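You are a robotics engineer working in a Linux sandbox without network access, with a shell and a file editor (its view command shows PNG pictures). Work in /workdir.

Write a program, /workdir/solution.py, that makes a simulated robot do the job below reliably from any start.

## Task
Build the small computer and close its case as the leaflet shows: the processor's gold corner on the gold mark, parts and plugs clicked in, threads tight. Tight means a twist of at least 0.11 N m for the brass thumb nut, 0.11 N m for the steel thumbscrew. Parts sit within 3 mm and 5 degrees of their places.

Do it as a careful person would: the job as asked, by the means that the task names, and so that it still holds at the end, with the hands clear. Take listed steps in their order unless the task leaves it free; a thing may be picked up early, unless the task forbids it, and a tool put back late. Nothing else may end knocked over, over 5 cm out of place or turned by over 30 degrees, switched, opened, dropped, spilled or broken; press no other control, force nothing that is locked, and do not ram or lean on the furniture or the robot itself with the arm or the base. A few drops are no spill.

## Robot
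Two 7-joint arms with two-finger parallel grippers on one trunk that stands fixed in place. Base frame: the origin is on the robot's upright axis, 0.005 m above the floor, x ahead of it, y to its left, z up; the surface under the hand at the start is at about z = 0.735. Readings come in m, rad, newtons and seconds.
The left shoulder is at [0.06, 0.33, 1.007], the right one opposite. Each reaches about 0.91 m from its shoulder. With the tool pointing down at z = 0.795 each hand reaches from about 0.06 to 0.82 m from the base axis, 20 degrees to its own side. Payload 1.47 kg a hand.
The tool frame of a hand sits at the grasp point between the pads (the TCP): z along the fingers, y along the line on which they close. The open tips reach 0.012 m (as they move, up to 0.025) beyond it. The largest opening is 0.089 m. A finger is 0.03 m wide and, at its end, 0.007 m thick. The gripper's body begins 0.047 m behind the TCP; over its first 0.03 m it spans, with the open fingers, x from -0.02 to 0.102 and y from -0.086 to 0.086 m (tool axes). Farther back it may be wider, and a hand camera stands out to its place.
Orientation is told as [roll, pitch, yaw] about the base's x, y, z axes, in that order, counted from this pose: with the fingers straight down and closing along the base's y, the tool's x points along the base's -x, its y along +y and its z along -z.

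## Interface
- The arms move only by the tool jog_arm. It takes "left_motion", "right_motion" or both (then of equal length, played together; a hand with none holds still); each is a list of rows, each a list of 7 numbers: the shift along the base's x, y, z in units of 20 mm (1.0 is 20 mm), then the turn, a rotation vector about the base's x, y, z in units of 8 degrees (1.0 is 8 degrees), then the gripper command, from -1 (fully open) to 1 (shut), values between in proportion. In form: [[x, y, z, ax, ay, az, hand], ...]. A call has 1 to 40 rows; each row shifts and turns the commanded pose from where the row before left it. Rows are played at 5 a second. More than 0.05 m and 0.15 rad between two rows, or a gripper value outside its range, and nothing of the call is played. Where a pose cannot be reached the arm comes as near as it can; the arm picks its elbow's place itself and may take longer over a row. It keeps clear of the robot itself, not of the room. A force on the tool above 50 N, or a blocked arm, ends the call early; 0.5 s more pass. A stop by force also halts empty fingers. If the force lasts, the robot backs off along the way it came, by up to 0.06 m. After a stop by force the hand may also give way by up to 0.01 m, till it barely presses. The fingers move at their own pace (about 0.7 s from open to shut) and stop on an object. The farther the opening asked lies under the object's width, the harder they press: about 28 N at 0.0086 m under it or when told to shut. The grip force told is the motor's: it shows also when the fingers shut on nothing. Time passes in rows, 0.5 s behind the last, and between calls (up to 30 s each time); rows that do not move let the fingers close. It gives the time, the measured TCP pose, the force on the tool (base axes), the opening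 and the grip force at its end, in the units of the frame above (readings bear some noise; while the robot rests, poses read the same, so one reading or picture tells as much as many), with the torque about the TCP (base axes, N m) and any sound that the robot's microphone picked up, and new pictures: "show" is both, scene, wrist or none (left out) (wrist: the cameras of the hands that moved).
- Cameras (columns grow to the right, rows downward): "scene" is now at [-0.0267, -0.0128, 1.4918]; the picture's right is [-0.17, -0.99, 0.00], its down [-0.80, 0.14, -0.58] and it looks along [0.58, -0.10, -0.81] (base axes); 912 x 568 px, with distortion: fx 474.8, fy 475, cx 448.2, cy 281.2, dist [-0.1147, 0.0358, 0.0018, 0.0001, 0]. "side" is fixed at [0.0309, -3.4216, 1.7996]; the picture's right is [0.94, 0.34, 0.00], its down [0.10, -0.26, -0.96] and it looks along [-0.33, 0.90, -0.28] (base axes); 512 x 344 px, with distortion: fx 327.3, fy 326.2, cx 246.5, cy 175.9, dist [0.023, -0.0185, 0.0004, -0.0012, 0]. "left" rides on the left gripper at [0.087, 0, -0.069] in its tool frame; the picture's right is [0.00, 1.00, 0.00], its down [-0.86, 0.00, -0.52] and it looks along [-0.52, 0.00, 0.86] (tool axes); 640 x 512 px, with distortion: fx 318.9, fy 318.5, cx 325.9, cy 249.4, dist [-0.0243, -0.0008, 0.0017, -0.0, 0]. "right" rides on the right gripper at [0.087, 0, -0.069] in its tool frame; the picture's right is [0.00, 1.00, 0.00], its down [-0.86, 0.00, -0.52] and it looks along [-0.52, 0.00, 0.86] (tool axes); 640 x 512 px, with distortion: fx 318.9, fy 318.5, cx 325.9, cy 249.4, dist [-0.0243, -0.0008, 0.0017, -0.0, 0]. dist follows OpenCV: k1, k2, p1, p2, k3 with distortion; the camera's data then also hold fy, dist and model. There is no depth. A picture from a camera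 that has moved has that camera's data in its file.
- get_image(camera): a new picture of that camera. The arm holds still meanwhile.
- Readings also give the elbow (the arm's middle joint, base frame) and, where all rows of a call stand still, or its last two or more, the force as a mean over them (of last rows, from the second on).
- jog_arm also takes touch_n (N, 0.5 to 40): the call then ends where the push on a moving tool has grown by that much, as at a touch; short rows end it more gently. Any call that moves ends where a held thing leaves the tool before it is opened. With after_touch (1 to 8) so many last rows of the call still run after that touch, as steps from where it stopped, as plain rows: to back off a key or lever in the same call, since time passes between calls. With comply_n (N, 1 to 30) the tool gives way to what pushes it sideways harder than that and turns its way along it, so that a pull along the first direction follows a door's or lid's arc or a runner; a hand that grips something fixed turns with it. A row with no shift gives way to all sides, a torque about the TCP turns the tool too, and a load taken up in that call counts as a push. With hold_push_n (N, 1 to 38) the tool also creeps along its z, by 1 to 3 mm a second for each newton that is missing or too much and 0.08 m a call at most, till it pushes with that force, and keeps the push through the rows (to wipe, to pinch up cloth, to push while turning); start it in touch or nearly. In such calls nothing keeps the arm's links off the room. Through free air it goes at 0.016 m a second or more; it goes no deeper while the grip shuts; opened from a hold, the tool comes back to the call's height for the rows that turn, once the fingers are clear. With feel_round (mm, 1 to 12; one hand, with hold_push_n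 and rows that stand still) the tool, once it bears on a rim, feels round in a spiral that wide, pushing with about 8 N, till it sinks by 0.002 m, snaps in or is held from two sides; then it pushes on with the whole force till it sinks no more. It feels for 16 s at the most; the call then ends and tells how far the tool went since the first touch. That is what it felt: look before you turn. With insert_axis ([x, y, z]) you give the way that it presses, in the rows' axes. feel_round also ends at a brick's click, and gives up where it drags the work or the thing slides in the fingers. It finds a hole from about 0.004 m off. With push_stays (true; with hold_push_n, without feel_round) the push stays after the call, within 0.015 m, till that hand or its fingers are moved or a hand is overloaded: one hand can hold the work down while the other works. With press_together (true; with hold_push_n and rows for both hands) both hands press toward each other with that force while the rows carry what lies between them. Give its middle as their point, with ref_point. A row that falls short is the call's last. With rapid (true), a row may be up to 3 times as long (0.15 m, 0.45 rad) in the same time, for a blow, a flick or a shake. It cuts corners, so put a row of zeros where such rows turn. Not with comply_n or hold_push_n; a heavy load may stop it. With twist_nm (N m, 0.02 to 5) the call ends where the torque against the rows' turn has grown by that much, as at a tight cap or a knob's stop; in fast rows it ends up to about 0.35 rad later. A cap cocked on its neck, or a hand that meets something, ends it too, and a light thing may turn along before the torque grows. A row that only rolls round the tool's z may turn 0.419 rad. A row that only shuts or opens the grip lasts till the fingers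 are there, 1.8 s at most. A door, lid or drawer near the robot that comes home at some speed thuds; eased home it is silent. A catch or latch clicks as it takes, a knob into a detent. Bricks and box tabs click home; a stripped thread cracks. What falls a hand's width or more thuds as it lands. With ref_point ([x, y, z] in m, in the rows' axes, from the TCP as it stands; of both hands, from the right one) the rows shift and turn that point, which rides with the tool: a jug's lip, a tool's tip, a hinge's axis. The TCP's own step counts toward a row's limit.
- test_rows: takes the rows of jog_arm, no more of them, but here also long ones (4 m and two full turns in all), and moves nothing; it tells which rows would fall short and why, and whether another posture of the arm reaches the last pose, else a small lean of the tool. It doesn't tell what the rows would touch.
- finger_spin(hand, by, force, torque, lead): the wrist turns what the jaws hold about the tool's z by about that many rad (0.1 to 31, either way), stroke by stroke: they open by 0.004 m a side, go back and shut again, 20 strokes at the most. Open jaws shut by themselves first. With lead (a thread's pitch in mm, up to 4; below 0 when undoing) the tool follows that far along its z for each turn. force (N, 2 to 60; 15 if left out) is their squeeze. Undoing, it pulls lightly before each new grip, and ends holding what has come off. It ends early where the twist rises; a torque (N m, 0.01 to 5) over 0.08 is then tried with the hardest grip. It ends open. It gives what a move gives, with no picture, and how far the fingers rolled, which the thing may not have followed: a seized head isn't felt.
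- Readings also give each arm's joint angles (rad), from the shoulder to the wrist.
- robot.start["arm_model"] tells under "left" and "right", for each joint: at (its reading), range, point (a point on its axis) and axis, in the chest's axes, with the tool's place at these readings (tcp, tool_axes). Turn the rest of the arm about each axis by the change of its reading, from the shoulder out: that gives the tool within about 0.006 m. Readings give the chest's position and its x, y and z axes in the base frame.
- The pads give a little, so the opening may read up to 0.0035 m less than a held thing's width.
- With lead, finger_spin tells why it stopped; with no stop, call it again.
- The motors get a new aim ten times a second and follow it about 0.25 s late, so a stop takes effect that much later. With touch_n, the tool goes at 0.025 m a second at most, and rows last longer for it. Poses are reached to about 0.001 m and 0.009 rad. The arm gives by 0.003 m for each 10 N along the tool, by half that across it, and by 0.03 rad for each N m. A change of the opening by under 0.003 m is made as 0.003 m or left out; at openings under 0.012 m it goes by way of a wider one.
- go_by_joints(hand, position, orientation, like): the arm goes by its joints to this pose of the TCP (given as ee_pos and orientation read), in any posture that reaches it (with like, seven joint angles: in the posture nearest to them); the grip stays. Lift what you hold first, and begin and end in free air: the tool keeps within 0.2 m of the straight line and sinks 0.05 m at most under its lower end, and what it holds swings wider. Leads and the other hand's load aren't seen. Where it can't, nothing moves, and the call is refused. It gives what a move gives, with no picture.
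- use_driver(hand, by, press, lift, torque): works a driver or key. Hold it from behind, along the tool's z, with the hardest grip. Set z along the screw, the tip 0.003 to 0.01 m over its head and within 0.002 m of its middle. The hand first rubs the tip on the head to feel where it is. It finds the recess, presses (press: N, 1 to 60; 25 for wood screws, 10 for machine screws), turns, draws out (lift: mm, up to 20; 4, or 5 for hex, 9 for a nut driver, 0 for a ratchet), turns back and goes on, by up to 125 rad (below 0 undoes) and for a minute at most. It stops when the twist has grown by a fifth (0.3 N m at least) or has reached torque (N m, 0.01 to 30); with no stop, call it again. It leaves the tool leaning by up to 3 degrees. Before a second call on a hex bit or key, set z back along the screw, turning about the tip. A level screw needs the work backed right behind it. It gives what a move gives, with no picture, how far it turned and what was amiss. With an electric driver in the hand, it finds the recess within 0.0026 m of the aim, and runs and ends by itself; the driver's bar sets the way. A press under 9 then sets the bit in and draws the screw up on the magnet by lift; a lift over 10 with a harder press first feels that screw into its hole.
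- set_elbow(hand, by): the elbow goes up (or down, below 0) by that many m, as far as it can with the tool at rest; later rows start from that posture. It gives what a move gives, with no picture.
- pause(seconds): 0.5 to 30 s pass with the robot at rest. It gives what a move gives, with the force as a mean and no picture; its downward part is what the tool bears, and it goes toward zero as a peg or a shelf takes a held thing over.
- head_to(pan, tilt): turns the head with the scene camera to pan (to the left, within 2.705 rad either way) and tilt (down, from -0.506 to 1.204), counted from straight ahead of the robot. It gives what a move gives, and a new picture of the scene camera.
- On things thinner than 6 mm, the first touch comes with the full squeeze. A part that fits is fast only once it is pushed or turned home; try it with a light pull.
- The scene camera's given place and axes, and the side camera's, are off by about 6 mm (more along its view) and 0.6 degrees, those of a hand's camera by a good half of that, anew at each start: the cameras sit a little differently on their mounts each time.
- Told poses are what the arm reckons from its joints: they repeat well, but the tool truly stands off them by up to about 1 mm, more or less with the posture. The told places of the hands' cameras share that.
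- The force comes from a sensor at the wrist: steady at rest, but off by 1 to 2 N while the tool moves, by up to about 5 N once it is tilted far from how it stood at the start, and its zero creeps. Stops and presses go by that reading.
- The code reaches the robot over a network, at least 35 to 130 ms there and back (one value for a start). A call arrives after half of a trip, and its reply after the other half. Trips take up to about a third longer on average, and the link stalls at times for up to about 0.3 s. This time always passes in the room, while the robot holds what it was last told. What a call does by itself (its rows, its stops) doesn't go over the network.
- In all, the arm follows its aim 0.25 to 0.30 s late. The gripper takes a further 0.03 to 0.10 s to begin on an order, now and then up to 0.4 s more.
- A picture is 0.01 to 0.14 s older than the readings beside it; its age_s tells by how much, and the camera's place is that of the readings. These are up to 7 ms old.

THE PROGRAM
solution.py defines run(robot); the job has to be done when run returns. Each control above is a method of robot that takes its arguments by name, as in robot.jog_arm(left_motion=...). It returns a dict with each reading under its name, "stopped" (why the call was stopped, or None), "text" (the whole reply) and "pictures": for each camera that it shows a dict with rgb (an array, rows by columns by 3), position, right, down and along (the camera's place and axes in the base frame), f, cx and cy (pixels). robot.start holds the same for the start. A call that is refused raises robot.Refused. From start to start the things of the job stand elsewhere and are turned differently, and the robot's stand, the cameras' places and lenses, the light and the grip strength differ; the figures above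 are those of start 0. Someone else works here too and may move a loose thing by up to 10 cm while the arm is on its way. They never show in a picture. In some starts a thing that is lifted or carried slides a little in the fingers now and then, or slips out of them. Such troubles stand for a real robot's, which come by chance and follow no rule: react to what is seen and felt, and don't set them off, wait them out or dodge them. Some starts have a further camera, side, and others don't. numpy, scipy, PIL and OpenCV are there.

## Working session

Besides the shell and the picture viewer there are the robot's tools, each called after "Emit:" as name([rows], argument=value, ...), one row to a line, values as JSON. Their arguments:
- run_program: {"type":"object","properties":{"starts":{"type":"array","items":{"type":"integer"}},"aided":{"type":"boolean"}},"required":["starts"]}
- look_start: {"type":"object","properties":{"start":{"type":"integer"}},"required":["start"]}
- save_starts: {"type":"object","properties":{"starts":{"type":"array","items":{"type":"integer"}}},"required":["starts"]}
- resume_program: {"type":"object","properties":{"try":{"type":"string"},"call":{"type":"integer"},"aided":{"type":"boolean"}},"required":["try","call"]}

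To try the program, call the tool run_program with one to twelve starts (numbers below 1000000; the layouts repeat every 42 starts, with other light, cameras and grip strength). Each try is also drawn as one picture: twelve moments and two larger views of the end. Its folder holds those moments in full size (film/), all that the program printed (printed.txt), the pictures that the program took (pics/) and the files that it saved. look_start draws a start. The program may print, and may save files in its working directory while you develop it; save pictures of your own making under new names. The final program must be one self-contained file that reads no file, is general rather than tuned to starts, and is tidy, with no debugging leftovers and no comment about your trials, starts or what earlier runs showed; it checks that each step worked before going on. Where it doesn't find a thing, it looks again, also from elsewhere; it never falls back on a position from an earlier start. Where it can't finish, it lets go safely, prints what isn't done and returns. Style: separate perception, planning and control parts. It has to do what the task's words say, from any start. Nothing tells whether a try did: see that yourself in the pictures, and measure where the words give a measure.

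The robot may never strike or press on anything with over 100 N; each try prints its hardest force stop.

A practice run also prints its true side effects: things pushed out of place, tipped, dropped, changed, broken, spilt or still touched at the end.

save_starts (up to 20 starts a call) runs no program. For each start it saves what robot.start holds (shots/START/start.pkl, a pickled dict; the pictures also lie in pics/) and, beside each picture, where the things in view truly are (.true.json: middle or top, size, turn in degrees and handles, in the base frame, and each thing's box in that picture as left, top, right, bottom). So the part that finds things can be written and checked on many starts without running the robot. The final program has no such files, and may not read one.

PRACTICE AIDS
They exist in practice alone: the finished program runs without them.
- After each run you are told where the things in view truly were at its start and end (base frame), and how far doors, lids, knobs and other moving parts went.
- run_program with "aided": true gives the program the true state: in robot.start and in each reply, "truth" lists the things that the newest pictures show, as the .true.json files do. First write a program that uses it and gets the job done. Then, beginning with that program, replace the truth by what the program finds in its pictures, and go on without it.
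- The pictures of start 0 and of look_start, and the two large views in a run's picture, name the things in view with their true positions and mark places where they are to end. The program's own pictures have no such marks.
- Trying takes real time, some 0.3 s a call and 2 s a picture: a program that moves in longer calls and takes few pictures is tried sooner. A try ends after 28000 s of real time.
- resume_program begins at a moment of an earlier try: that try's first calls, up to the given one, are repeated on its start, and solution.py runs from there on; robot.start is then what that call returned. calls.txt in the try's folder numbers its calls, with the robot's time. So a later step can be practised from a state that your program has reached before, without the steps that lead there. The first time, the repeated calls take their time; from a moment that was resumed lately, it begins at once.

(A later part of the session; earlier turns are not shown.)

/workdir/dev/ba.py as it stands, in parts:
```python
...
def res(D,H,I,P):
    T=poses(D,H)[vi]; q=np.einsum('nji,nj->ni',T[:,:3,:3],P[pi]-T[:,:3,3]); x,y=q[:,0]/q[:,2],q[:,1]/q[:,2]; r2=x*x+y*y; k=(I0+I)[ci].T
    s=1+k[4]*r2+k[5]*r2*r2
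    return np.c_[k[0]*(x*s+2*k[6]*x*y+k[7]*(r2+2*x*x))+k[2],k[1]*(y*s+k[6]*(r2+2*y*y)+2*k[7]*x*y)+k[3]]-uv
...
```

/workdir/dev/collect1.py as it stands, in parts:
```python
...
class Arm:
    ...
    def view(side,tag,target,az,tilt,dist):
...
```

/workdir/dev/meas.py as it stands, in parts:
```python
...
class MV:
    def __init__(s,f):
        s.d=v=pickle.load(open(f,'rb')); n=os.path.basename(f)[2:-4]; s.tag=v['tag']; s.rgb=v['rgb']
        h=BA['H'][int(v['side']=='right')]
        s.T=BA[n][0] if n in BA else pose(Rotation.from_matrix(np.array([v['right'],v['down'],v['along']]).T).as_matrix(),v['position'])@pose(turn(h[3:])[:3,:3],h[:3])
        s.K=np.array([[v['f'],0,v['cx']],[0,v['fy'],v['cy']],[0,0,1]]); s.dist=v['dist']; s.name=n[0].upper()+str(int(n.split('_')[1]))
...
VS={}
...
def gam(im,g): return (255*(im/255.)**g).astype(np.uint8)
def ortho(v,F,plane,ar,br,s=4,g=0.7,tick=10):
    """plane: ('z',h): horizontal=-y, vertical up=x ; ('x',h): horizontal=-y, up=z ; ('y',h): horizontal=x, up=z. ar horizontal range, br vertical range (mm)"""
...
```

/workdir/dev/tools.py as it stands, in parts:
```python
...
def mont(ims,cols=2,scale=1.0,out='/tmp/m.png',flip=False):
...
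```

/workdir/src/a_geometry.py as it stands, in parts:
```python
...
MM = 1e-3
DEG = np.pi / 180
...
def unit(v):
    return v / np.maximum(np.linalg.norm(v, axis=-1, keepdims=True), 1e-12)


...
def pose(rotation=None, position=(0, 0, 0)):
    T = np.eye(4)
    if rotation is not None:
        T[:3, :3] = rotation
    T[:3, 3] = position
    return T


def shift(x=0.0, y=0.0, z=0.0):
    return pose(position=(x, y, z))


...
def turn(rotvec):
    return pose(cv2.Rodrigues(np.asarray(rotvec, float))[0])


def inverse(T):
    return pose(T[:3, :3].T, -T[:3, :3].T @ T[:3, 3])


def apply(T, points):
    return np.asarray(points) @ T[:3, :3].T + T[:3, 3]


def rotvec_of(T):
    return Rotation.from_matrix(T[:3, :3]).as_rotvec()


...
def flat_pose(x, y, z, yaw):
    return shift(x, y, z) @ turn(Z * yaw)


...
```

View /tmp/m.png

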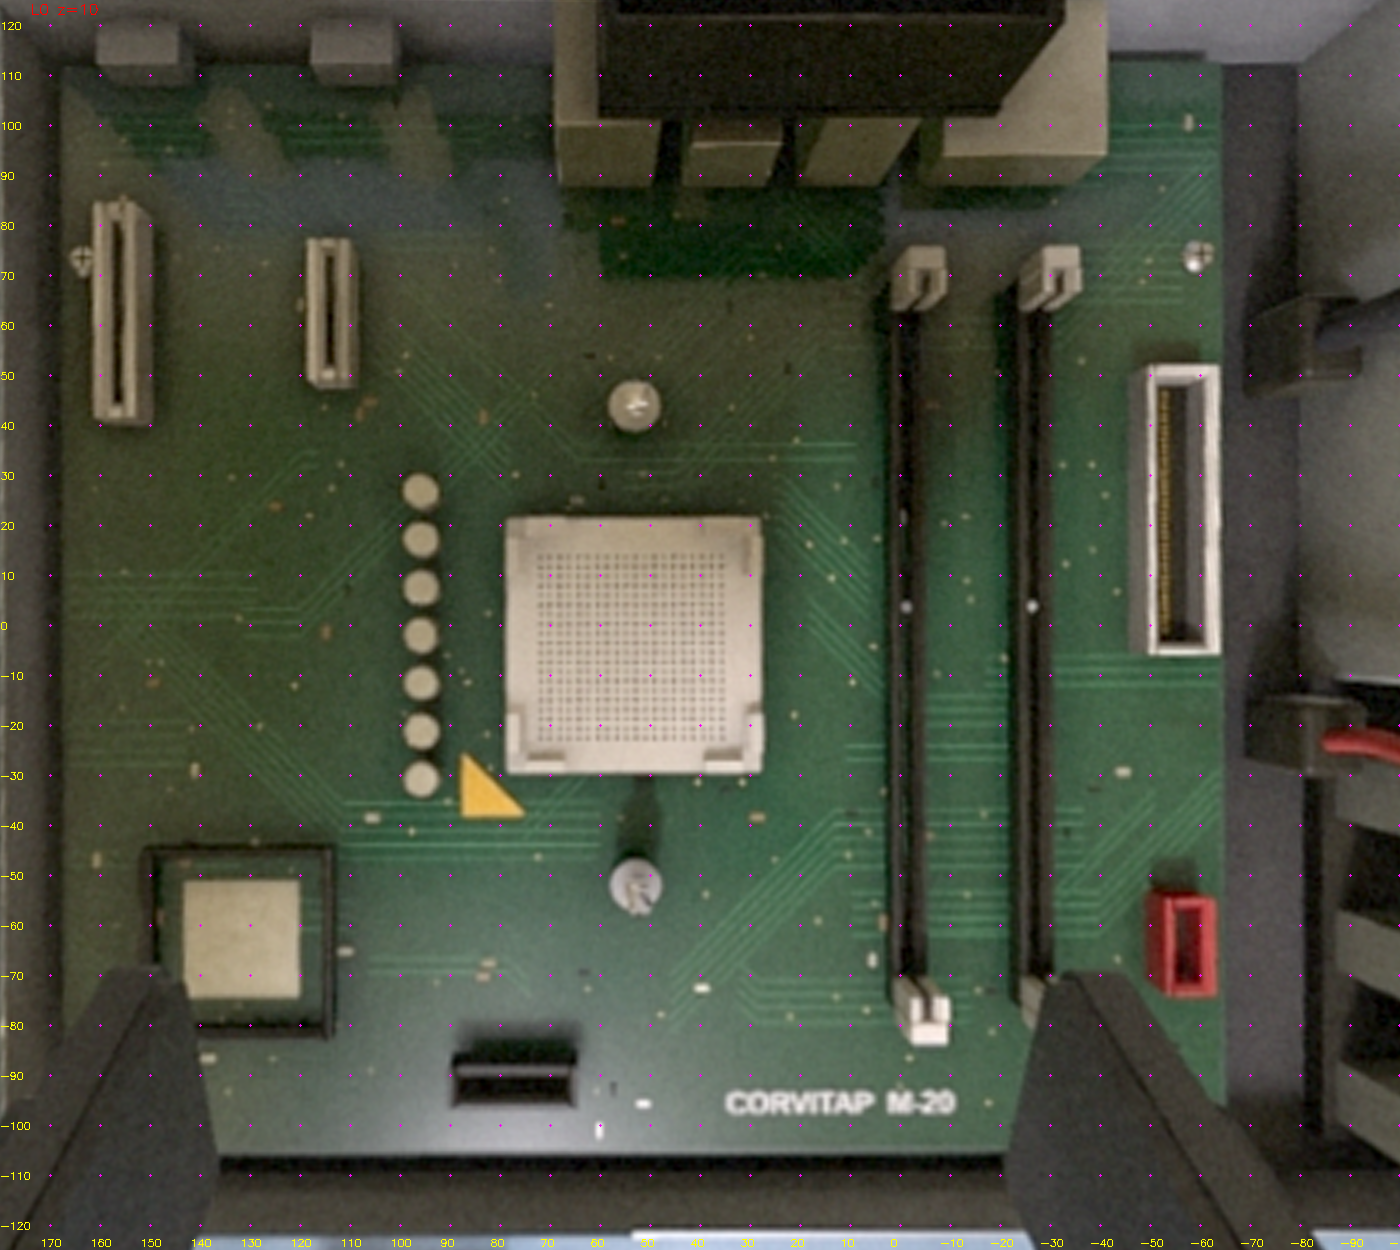

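```bash
cd /workdir; cat >> dev/meas.py <<'E'
def upright(v,im):
    d=v.T[2,:2]  # image direction of world up
    if abs(d[1])>abs(d[0]): return im if d[1]<0 else im[::-1,::-1]
    return np.rot90(im,1 if d[0]>0 else -1)
def show(names,cols=2,scale=1.5,box=(60,60,590,470),g=0.7,out='/tmp/m.png'):
    ims=[]
    for n in names:
        v=VS[n]; im=np.ascontiguousarray(upright(v,gam(v.rgb[box[1]:box[3],box[0]:box[2],::-1],g))); cv2.putText(im,n,(2,12),0,0.4,(0,0,255),1); ims.append(im)
    mont(ims,cols,scale,out)
E
python3 -c "
exec(open('dev/meas.py').read())
show(['L9','L12','R14','R17'],2,1.6)
show(['L14','L20','L24','L31','L34','L36'],3,1.9,(170,130,480,440),out='/tmp/m1.png')
"
```

```text
(no output)
```

View /tmp/m.png

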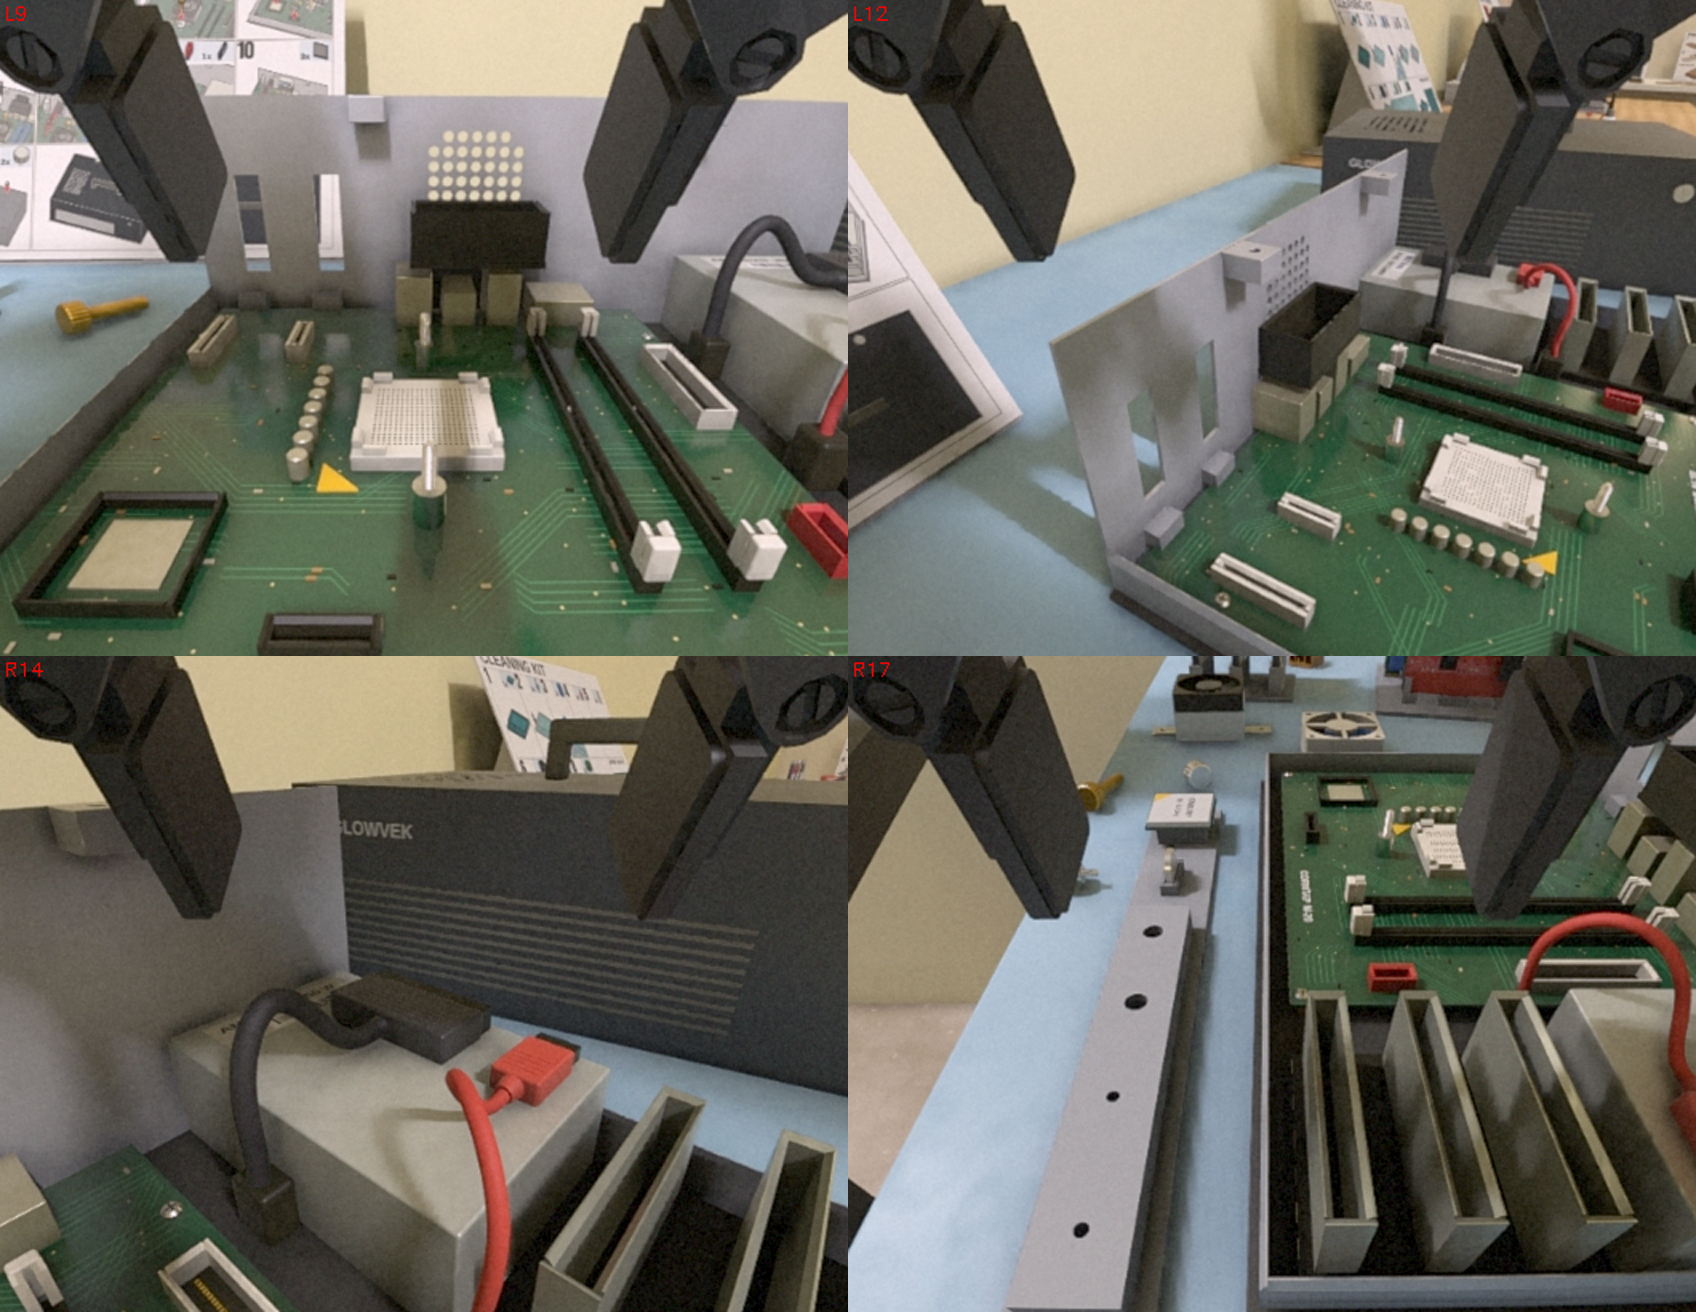

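View /tmp/m1.png

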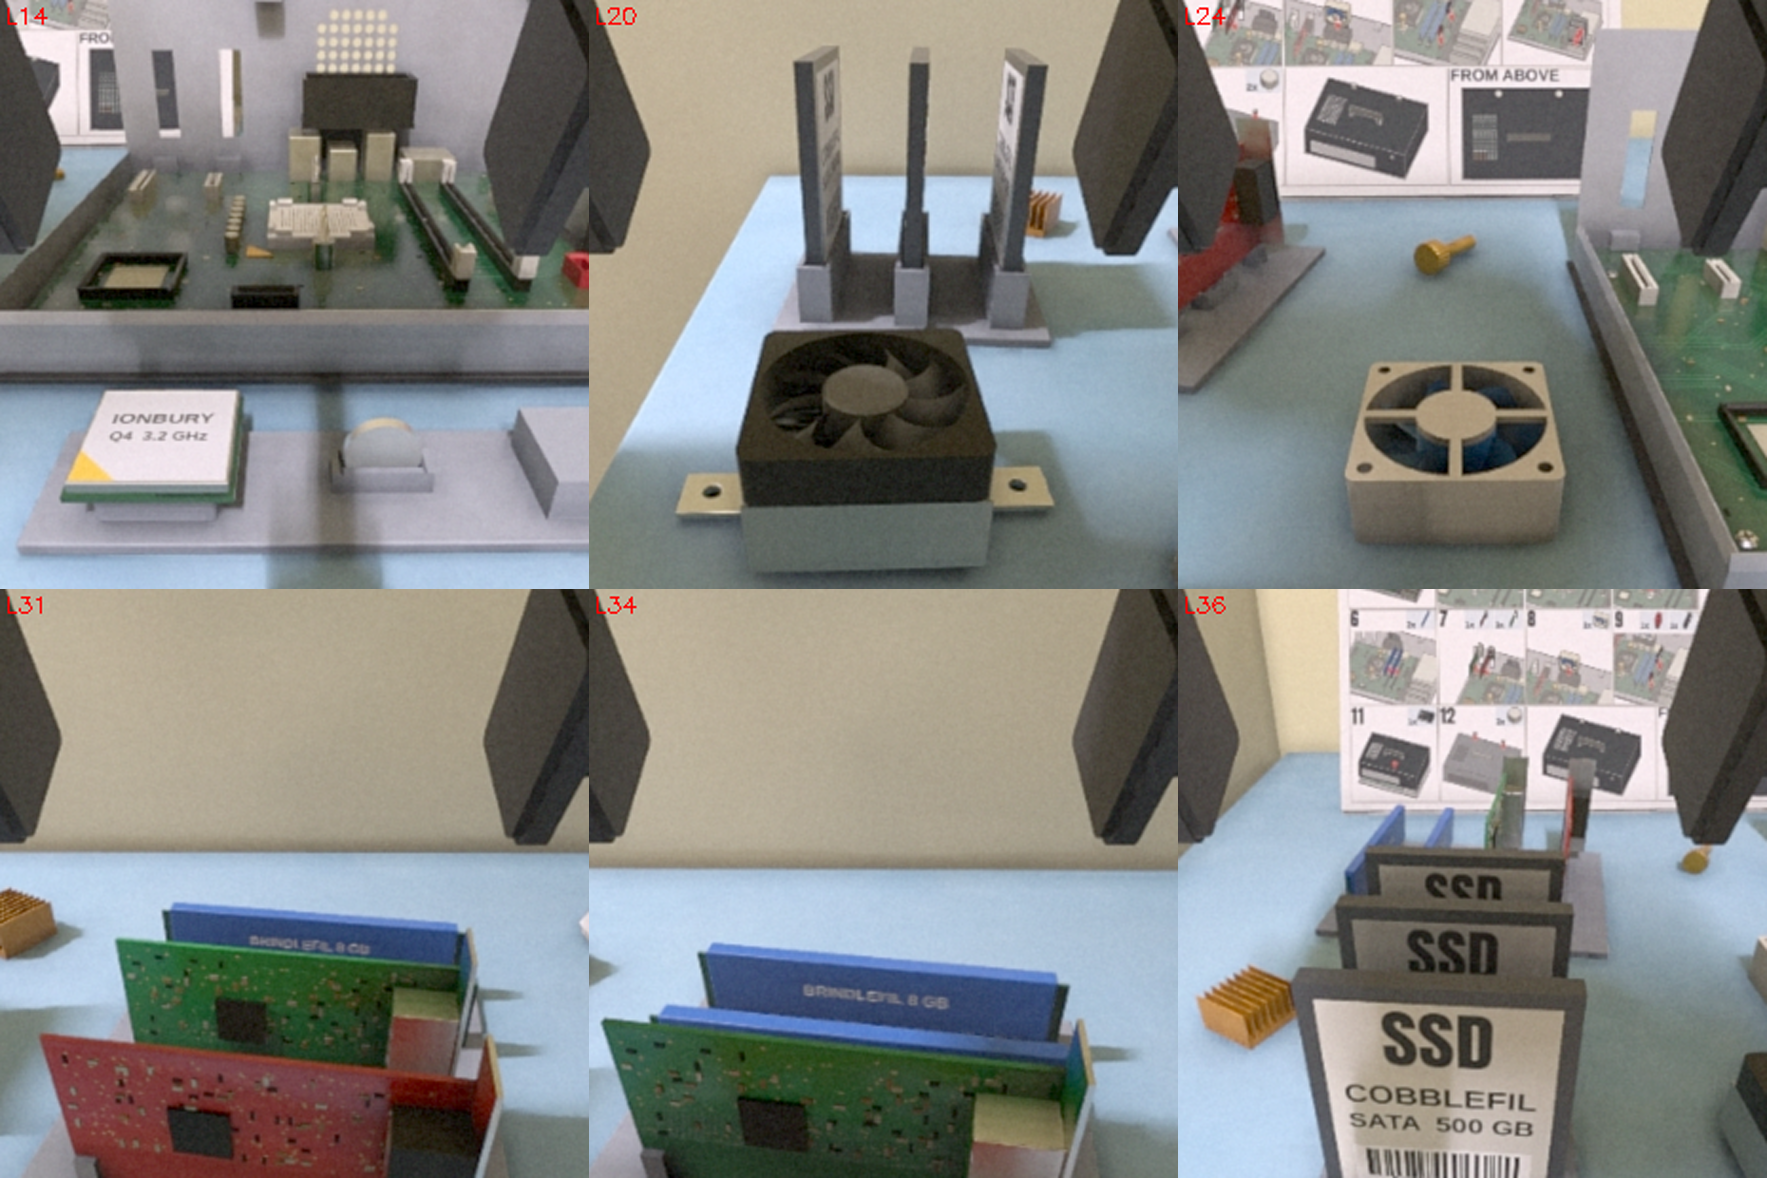

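```bash
cd /workdir; python3 -c "
exec(open('dev/meas.py').read())
DOWN=pose(np.diag([-1.,1,-1]))
F1=shift(0.45,0.08,1.05)@turn(Z*np.pi)@DOWN; F2=shift(0.45,0.08,1.05)@turn(Z*np.pi/2)@DOWN
mont([ortho('R28',F1,('y',0),(-60,130),(-130,40),3.6,0.5),ortho('R29',F2,('x',-15),(-95,95),(-130,40),3.6,0.5),ortho('R31',F2,('x',-15),(-95,95),(-130,40),3.6,0.5),gam(VS['L41'].rgb[...,::-1],0.6)],2)
"
```

```text
(no output)
```

View /tmp/m.png

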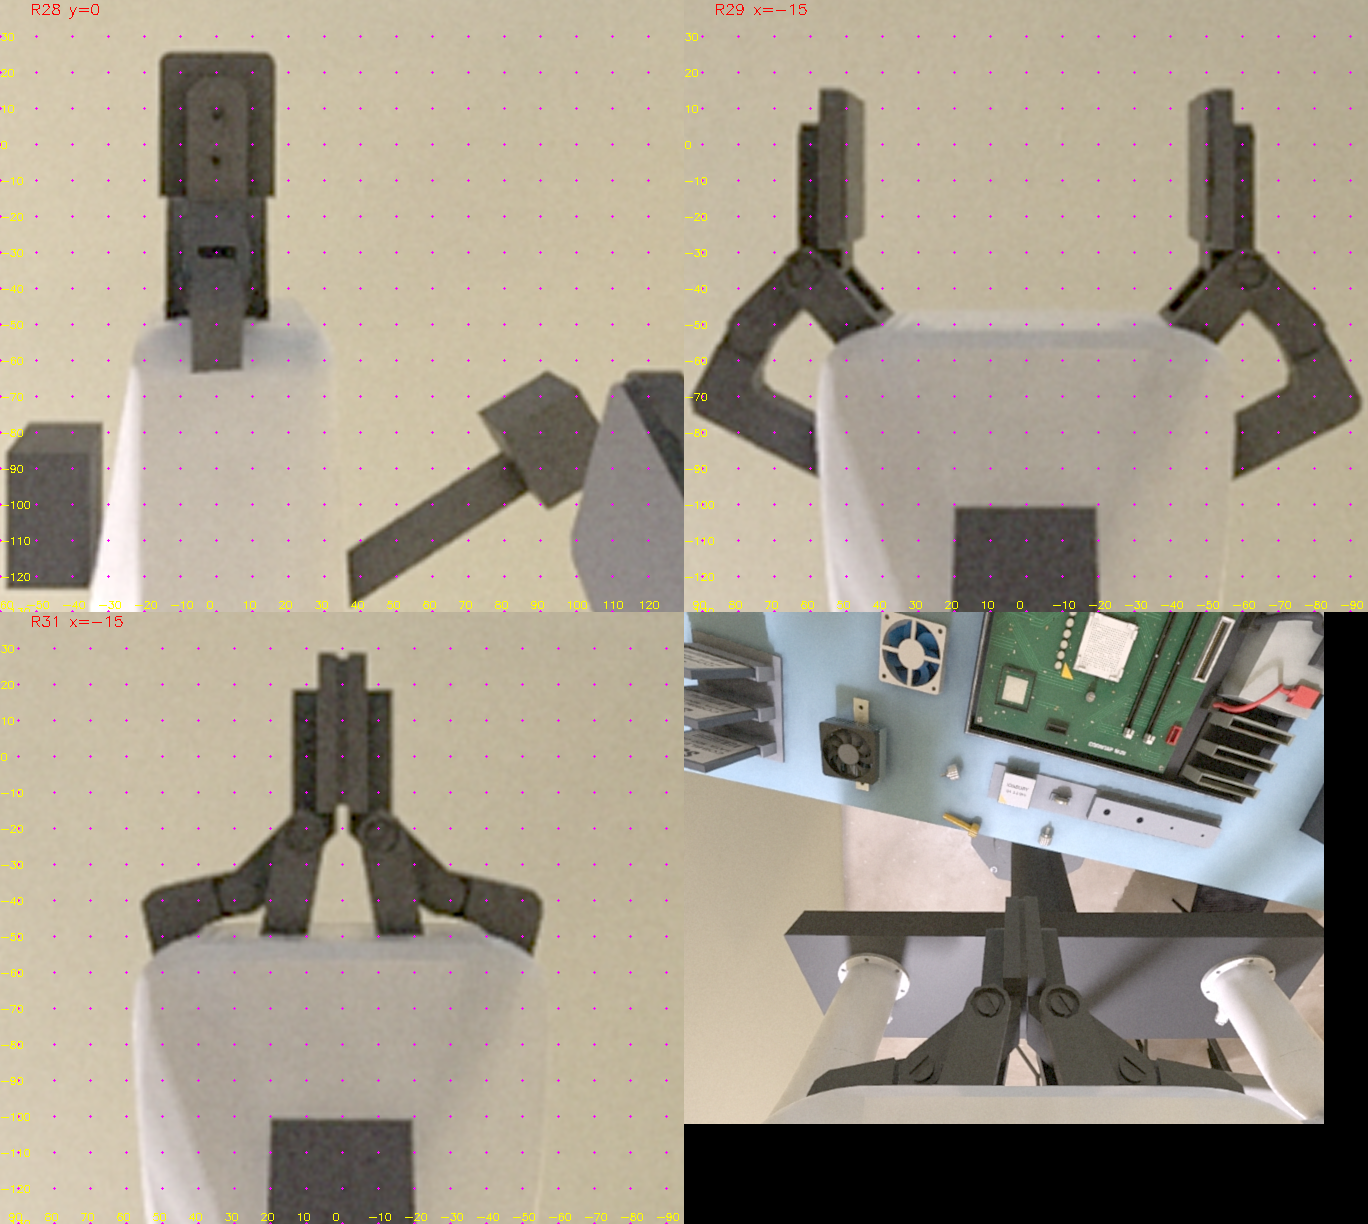

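```bash
cd /workdir; cat > src/b_solids.py <<'E'
@dataclass
class Solid:
    """A box, or a cylinder along its own z. Only sharp ones are fitted; only hard ones collide."""
    T: np.ndarray
    half: np.ndarray
    colour: tuple
    round: bool = False
    sharp: bool = True
    hard: bool = True


def span(middle, size):
    return middle - size / 2, middle + size / 2


def box(x, y, z, colour, **flags):
    """A box from its extents in mm; a single number is a size about zero."""
    low, high = np.array([span(0, e) if np.isscalar(e) else sorted(e) for e in (x, y, z)]).T * MM
    return [Solid(shift(*(low + high) / 2), (high - low) / 2, colour, **flags)]


def rod(x, y, z, diameter, colour, **flags):
    return box(span(x, diameter), span(y, diameter), z, colour, round=True, **flags)


def well(x, y, z, wall, colour, **flags):
    """Four walls round an opening."""
    wide = (y[0] - wall, y[1] + wall)
    return (box((x[0] - wall, x[0]), wide, z, colour, **flags) + box((x[1], x[1] + wall), wide, z, colour, **flags)
            + box(x, (wide[0], y[0]), z, colour, **flags) + box(x, (y[1], wide[1]), z, colour, **flags))


def moved(T, solids):
    return [Solid(T @ s.T, s.half, s.colour, s.round, s.sharp, s.hard) for s in solids]


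class Shape:
    """A set of solids, held as arrays for casting rays and measuring clearances."""
    FIELDS = ("T", "half", "colour", "round", "sharp", "hard")
    CORNERS = np.array(list(itertools.product((-1, 1), repeat=3)))

    def __init__(self, T, half, colour, is_round, sharp, hard):
        self.T, self.half, self.colour, self.round, self.sharp, self.hard = T, half, colour, is_round, sharp, hard
        self.R, self.centre, self.radius = T[:, :3, :3], T[:, :3, 3], np.linalg.norm(half, axis=1)

    @classmethod
    def of(cls, *groups):
        return cls(*(np.array([getattr(s, name) for group in groups for s in group]) for name in cls.FIELDS))

    @classmethod
    def join(cls, shapes):
        return cls(*(np.concatenate([getattr(s, name) for s in shapes]) for name in cls.FIELDS))

    def __len__(self):
        return len(self.T)

    def __getitem__(self, which):
        return Shape(*(getattr(self, name)[which] for name in self.FIELDS))

    def at(self, T):
        return Shape(T @ self.T, self.half, self.colour, self.round, self.sharp, self.hard)

    def corners(self):
        return (np.einsum("nij,nkj->nki", self.R, self.half[:, None] * self.CORNERS) + self.centre[:, None]).reshape(-1, 3)

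    def cast(self, origin, rays):
        """For each unit ray: the distance to the first solid, its index (-1: none) and the normal there."""
        toward = self.centre - origin
        beyond = np.sum(toward ** 2, 1) - self.radius ** 2
        ray, solid = np.nonzero(rays @ toward.T >= np.where(beyond > 0, np.sqrt(np.abs(beyond)), -np.inf))
        start, half, is_round = -np.einsum("nji,nj->ni", self.R, toward)[solid], self.half[solid], self.round[solid]
        way = np.einsum("nji,nj->ni", self.R[solid], rays[ray]) + 1e-12
        middle, extent = -start / way, half / np.abs(way)
        o, d = start[is_round, :2], way[is_round, :2]
        speed = np.sum(d * d, 1)
        nearest = -np.sum(o * d, 1) / speed
        chord = nearest ** 2 - (np.sum(o * o, 1) - half[is_round, 0] ** 2) / speed
        middle[is_round, :2] = nearest[:, None]
        extent[is_round, :2] = (np.sign(chord) * np.sqrt(np.abs(chord)))[:, None]
        enter = middle - extent
        near = enter.max(1)
        hits = np.flatnonzero((near < (middle + extent).min(1)) & (near > 0))
        hits = hits[np.argsort(-near[hits])]
        first = np.full(len(rays), -1)
        first[ray[hits]] = hits
        found = first >= 0
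        first = first[found]
        face = enter[first].argmax(1)
        local = -np.sign(way[first]) * np.eye(3)[face]
        curved = is_round[first] & (face < 2)
        local[curved] = unit((start[first] + way[first] * near[first, None]) * (1, 1, 0))[curved]
        distance, index, normal = np.full(len(rays), np.inf), np.full(len(rays), -1), np.zeros((len(rays), 3))
        distance[found], index[found] = near[first], solid[first]
        normal[found] = np.einsum("nij,nj->ni", self.R[solid[first]], local)
        return distance, index, normal

    def outline(self, eye, spacing):
        """Points on the edges of the sharp solids, spaced by an angle from the eye: place, tangent, solid."""
        points, tangents, owners = [], [], []
        for i in np.flatnonzero(self.sharp):
            half, seen_from = self.half[i], self.R[i].T @ (eye - self.centre[i])
            step = spacing * max(np.linalg.norm(seen_from), 0.08)
            along = [(np.arange(n) + 0.5) / n * 2 - 1 if n else np.zeros(0) for n in (2 * half / step + 0.3).astype(int)]
            if self.round[i]:
                angles = np.linspace(0, 2 * np.pi, max(8, int(2 * np.pi * half[0] / step)), endpoint=False)
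                grazing = np.arctan2(seen_from[1], seen_from[0]) \
                    + np.array([-1, 1]) * np.arccos(min(1, half[0] / (np.hypot(*seen_from[:2]) + 1e-9)))
                a = np.r_[angles, angles, np.repeat(grazing, len(along[2]))]
                p = np.c_[np.cos(a), np.sin(a), np.r_[np.repeat((-1, 1), len(angles)), along[2], along[2]]]
                t = np.where((np.abs(p[:, 2:]) == 1), p[:, [1, 0, 2]] * (-1, 1, 0), Z)
            else:
                axis = np.repeat(np.arange(3), [4 * len(a) for a in along])
                p = np.c_[np.repeat(np.concatenate(along), 4), np.tile(self.CORNERS[:4, 1:], (len(axis) // 4, 1))]
                p, t = np.take_along_axis(p, (np.arange(3) - axis[:, None]) % 3, 1), np.eye(3)[axis]
            points.append((p * half) @ self.R[i].T + self.centre[i])
            tangents.append(t @ self.R[i].T)
            owners.append(np.full(len(p), i))
        return np.concatenate(points), np.concatenate(tangents), np.concatenate(owners)

    def clearance(self, other, enough=0.03):
        """A lower bound of the distance to another shape (below 0: they overlap), by separating axes."""
        offset = np.einsum("bji,abj->abi", other.R, self.centre[:, None] - other.centre)
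        rough = np.linalg.norm(np.maximum(np.abs(offset) - other.half, 0), axis=2) - self.radius[:, None]
        a, b = np.nonzero((rough < enough) & self.hard[:, None] & other.hard)
        if not len(a):
            return enough
        A, B = self.R[a].transpose(0, 2, 1), other.R[b].transpose(0, 2, 1)
        axes = np.concatenate([A, B, unit(np.cross(A[:, :, None], B[:, None]).reshape(-1, 9, 3) + 1e-7)], 1)

        def extent(R, half, is_round):
            parts = np.abs(axes @ R) * half[:, None]
            return np.where(is_round[:, None], np.hypot(parts[..., 0], parts[..., 1]), parts[..., :2].sum(2)) + parts[..., 2]

        apart = np.abs(np.einsum("nki,ni->nk", axes, self.centre[a] - other.centre[b])) \
            - extent(self.R[a], self.half[a], self.round[a]) - extent(other.R[b], other.half[b], other.round[b])
        return min(enough, apart.max(1).min())
E
cat > src/d_vision.py <<'E'
# ======================================================================================
# Perception: pictures, and fitting shapes to the edges in them
# ======================================================================================

LUMA = np.array([0.3, 0.5, 0.2], np.float32)


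class View:
    """A picture of a hand's camera. `mount` is that camera's calibrated error, shared by its views."""

    def __init__(self, picture, mount, tool, blinds):
        self.rgb = np.ascontiguousarray(picture["rgb"], np.uint8)
        axes = np.array([picture["right"], picture["down"], picture["along"]]).T
        self.told = pose(Rotation.from_matrix(axes).as_matrix(), picture["position"])
        self.K = np.array([[picture["f"], 0, picture["cx"]], [0, picture.get("fy", picture["f"]), picture["cy"]], [0, 0, 1]])
        self.dist = np.array(picture.get("dist", np.zeros(5)), float)
        self.mount, self.tool, self.blinds = mount, tool, blinds

    @property
    def T(self):
        return self.told @ self.mount

    @property
    def eye(self):
        return self.T[:3, 3]

    def project(self, points):
        local = apply(inverse(self.T), points)
        x, y = np.moveaxis(np.clip(local[..., :2] / np.maximum(local[..., 2:], 1e-4), -1.6, 1.6), -1, 0)
        k1, k2, p1, p2 = self.dist[:4]
        r2 = x * x + y * y
        bulge = 1 + k1 * r2 + k2 * r2 * r2
        return np.stack([self.K[0, 0] * (x * bulge + 2 * p1 * x * y + p2 * (r2 + 2 * x * x)) + self.K[0, 2],
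                         self.K[1, 1] * (y * bulge + p1 * (r2 + 2 * y * y) + 2 * p2 * x * y) + self.K[1, 2]], -1)

    def shows(self, pixels, border=3):
        return np.all((pixels >= border) & (pixels < np.array(self.rgb.shape[1::-1]) - 1 - border), -1)

    def sample(self, pixels):
        """Colours at a two-dimensional array of pixels."""
        smooth = cv2.GaussianBlur(self.rgb, (0, 0), 0.6).astype(np.float32)
        return cv2.remap(smooth, pixels.astype(np.float32), None, cv2.INTER_LINEAR, borderMode=cv2.BORDER_REPLICATE)


class Edges:
    """The edges of a placed shape that one view shows, with the change of colour expected across each."""
    STEP = 0.5

    def __init__(self, view, shape, scenery, spacing):
        eye, focal = view.eye, view.K[0, 0]
        points, tangents, owners = shape.outline(eye, spacing / focal)
        keep = view.shows(view.project(points)) & (np.abs(np.sum(unit(points - eye) * tangents, 1)) < 0.95)
        points, tangents, owners = points[keep], tangents[keep], owners[keep]
        depth = np.linalg.norm(points - eye, axis=1)
        rays = unit(points - eye)
        across = unit(np.cross(rays, tangents))
        world = Shape.join([shape, scenery, view.blinds])
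        distance, index, normal = (a.reshape(2, len(points), *a.shape[1:]) for a in
                                   world.cast(eye, np.concatenate([rays + s * across / focal for s in (-0.2, 0.2)])))
        colour = world.colour[index] * (0.62 + 0.38 * normal[..., 2:])
        contrast = 2 * (colour[1] - colour[0]) / (colour.sum(0) + 40) * (index.min(0) >= 0)[:, None]
        keep = ((distance.min(0) > depth * (1 - 3 / focal)) & (index == owners).any(0)
                & (index.max(0) < len(world) - len(view.blinds))
                & ((np.abs(contrast).max(1) > 0.15) | (np.sum(normal[0] * normal[1], 1) < 0.5)))
        self.view, self.points, self.owners, self.contrast = view, points[keep], owners[keep], contrast[keep]
        self.pixels = view.project(self.points)
        self.along = unit(view.project(self.points + tangents[keep] * 1e-4) - self.pixels)
        self.normal = self.along[:, ::-1] * (1, -1)
        gain = np.sum((view.project(self.points + across[keep] * 1e-4) - self.pixels) * self.normal, 1) / 1e-4
        self.normal *= np.sign(gain)[:, None]
        self.pull = across[keep] * np.abs(gain)[:, None]
        self.weight = np.clip(np.abs(self.contrast).max(1) / 0.6, 0.35, 1)

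    def jacobian(self, T):
        """Pixels that each edge moves across itself for a shift and turn of the shape in its own frame."""
        pull = self.pull @ T[:3, :3]
        return np.c_[pull, np.cross(apply(inverse(T), self.points), pull)]

    def response(self, reach):
        """How much the picture looks like each edge at offsets of up to `reach` pixels across it."""
        count = int(reach / self.STEP) + 1
        if not len(self.points):
            return np.zeros((0, 2 * count - 1), np.float32)
        line = self.pixels[:, None] + self.normal[:, None] * (np.arange(-count, count + 1) * self.STEP)[:, None]
        profile = self.view.sample(np.concatenate([line + s * self.along[:, None] for s in (-1, 0, 1)], 1))
        profile = profile.reshape(len(line), 3, -1, 3).mean(1)
        slope = (profile[:, 2:] - profile[:, :-2]) / (profile.mean(1, keepdims=True) + 20)
        light, expected = slope @ LUMA, self.contrast @ LUMA
        light = np.where(np.abs(expected)[:, None] > 0.55, np.maximum(light * np.sign(expected)[:, None], 0), 0.7 * np.abs(light))
        tint = self.contrast - self.contrast.mean(1, keepdims=True)
        tint /= np.maximum(np.linalg.norm(tint, axis=1, keepdims=True), 0.25)
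        return np.maximum(light + np.einsum("nsc,nc->ns", slope, tint), 0).astype(np.float32)


def twisted(T, twist):
    return T @ pose(turn(twist[3:])[:3, :3], twist[:3])


def twist_between(A, B):
    D = inverse(A) @ B
    return np.r_[D[:3, 3], rotvec_of(D)]


def freedom(T, shifts, turns, frame=None):
    """How far a pose may be off (mm along, degrees about a frame's axes), as twists in its own frame."""
    local = inverse(T) @ (shift(*T[:3, 3]) if frame is None else frame)
    axes, origin = local[:3, :3].T, local[:3, 3]
    twists = np.block([[axes, np.zeros((3, 3))], [np.cross(origin, axes), axes]])
    sizes = np.r_[np.broadcast_to(shifts, 3) * MM, np.broadcast_to(turns, 3) * DEG]
    return (twists * sizes[:, None])[sizes > 0]


def peaks(response):
    """Offsets (pixels) and strengths (0 to 1) of the local maxima in rows of edge responses."""
    before, here, after = response[:, :-2], response[:, 1:-1], response[:, 2:]
    is_peak = (here > before) & (here >= after)
    nudge = np.clip((after - before) / (2 * np.maximum(2 * here - before - after, 1e-6)), -0.5, 0.5)
    offsets = (np.arange(here.shape[1]) - here.shape[1] // 2 + nudge) * Edges.STEP
    return offsets, is_peak * here ** 2 / (here ** 2 + 0.05 ** 2)


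@dataclass
class Fit:
    """A fitted pose; support is the share of the expected edges that the pictures show in place."""
    T: np.ndarray
    support: float = 0.0
    count: int = 0
    covariance: np.ndarray = None


def search_edges(edges, T, free, tries):
    """The offsets (in units of the freedom, up to two) at which the edges best meet the pictures."""
    J = np.concatenate([e.jacobian(T) for e in edges]) @ free.T
    weight = np.concatenate([e.weight for e in edges])
    sway = np.sqrt(np.mean(J ** 2, 0))
    reach = float(np.clip(2.2 * np.linalg.norm(J, axis=1).max(), 4, 45))
    response = np.concatenate([e.response(reach) for e in edges])
    thin = slice(None, None, 1 + len(J) // 400)
    J, weight, response = J[thin].astype(np.float32), weight[thin].astype(np.float32), response[thin]
    response = response / (response + 0.08)
    response -= 0.6 * ndimage.uniform_filter1d(response, 17, axis=1)
    rows, random = np.arange(len(J)) * response.shape[1], np.random.default_rng(0)
    offsets = np.vstack([np.zeros(len(free)), random.uniform(-2, 2, (2500, len(free)))])
    mesh = (np.prod(np.maximum(4 * sway, 1)) / len(offsets)) ** (1 / max(1, np.sum(4 * sway > 1)))
    for blur in (max(mesh, 1), max(mesh / 2, 0.7), max(mesh / 4, 0.4)):
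        table = ndimage.maximum_filter1d(response, 1 + 2 * int(blur), axis=1).ravel()
        cells = np.clip(offsets.astype(np.float32) @ J.T / Edges.STEP + response.shape[1] / 2, 0, response.shape[1] - 1)
        ranked, best = offsets[np.argsort(-(table[cells.astype(np.int32) + rows] @ weight))[:200]], []
        while len(ranked) and len(best) < 6:
            best.append(ranked[0])
            ranked = ranked[np.linalg.norm((ranked - ranked[0]) * sway, axis=1) > max(1.2, blur)]
        scatter = random.normal(size=(150 * len(best), len(free))) * np.minimum(0.7 * blur / (sway + 1e-6), 0.7)
        offsets = np.vstack([best, np.clip(np.repeat(best, 150, 0) + scatter, -2.3, 2.3)])
    return best[:tries]


def settle_edges(edges, T, free, offset, reach):
    """Robust least squares from an offset: the step to take, the support and the step's covariance."""
    J = np.concatenate([e.jacobian(T) for e in edges]) @ free.T
    weight = np.concatenate([e.weight for e in edges])
    places, strength = peaks(np.concatenate([e.response(reach) for e in edges]))
    step, rows = np.zeros(len(free)), np.arange(len(J))
    for width in np.geomspace(reach / 2.5, 0.6, 6):
        pull = strength / (1 + ((places - (J @ step)[:, None]) / width) ** 2) ** 2
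        nearest = pull.argmax(1)
        weighted = J.T * (pull[rows, nearest] * weight) * 2
        information = weighted @ J + np.eye(len(free))
        step = np.linalg.solve(information, weighted @ places[rows, nearest] - offset)
    met = strength * np.exp(-((places - (J @ step)[:, None]) / 0.9) ** 4)
    return step, met.max(1) @ weight / weight.sum(), np.linalg.inv(information)


def fit_shape(shape, guess, free, views, scenery, spacing=4.0, tries=1):
    """The pose near a guess, within the given freedom, at which the shape's edges meet the pictures."""
    def edges_at(offset):
        T = twisted(guess, offset @ free)
        edges = [Edges(view, shape.at(T), scenery, spacing) for view in views]
        return T, edges, sum(len(e.points) for e in edges)

    best = Fit(guess)
    T, edges, count = edges_at(np.zeros(len(free)))
    if count < 10:
        return best
    for offset in search_edges(edges, T, free, tries) if tries else [np.zeros(len(free))]:
        for reach in (5, 3):
            T, edges, count = edges_at(offset)
            if count < 10:
                break
            step, support, covariance = settle_edges(edges, T, free, offset, reach)
            offset = offset + step
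        else:
            if support > best.support:
                best = Fit(twisted(guess, offset @ free), support, count, free.T @ covariance @ free)
    return best
E
python3 -c "
exec(open('dev/meas.py').read())
C=flat_pose(0.551,-0.060,0.735,-13.9*DEG)
mont([ortho('R10',C,('z',46),(-180,-40),(-125,120),3.2),ortho('R15',C,('z',16),(-180,110),(-190,-60),3.2),ortho('R9',C,('x',110),(-180,180),(0,135),2.6),ortho('R17',C,('y',-160),(-190,30),(-5,70),4)],2)
a,b,c,d=[ortho('R10',C,('z',46),(-180,-40),(-125,120),4),ortho('R15',C,('z',16),(-180,110),(-190,-90),3.2),ortho('R9',C,('x',110),(-180,180),(0,135),2.6),ortho('R17',C,('y',-160),(-190,40),(-5,70),4)]
r=np.vstack([i[:,:920] for i in (b,c,d)]); cv2.imwrite('/tmp/m.png',np.hstack([a[-len(r):],r]))
"
```

```text
(no output)
```

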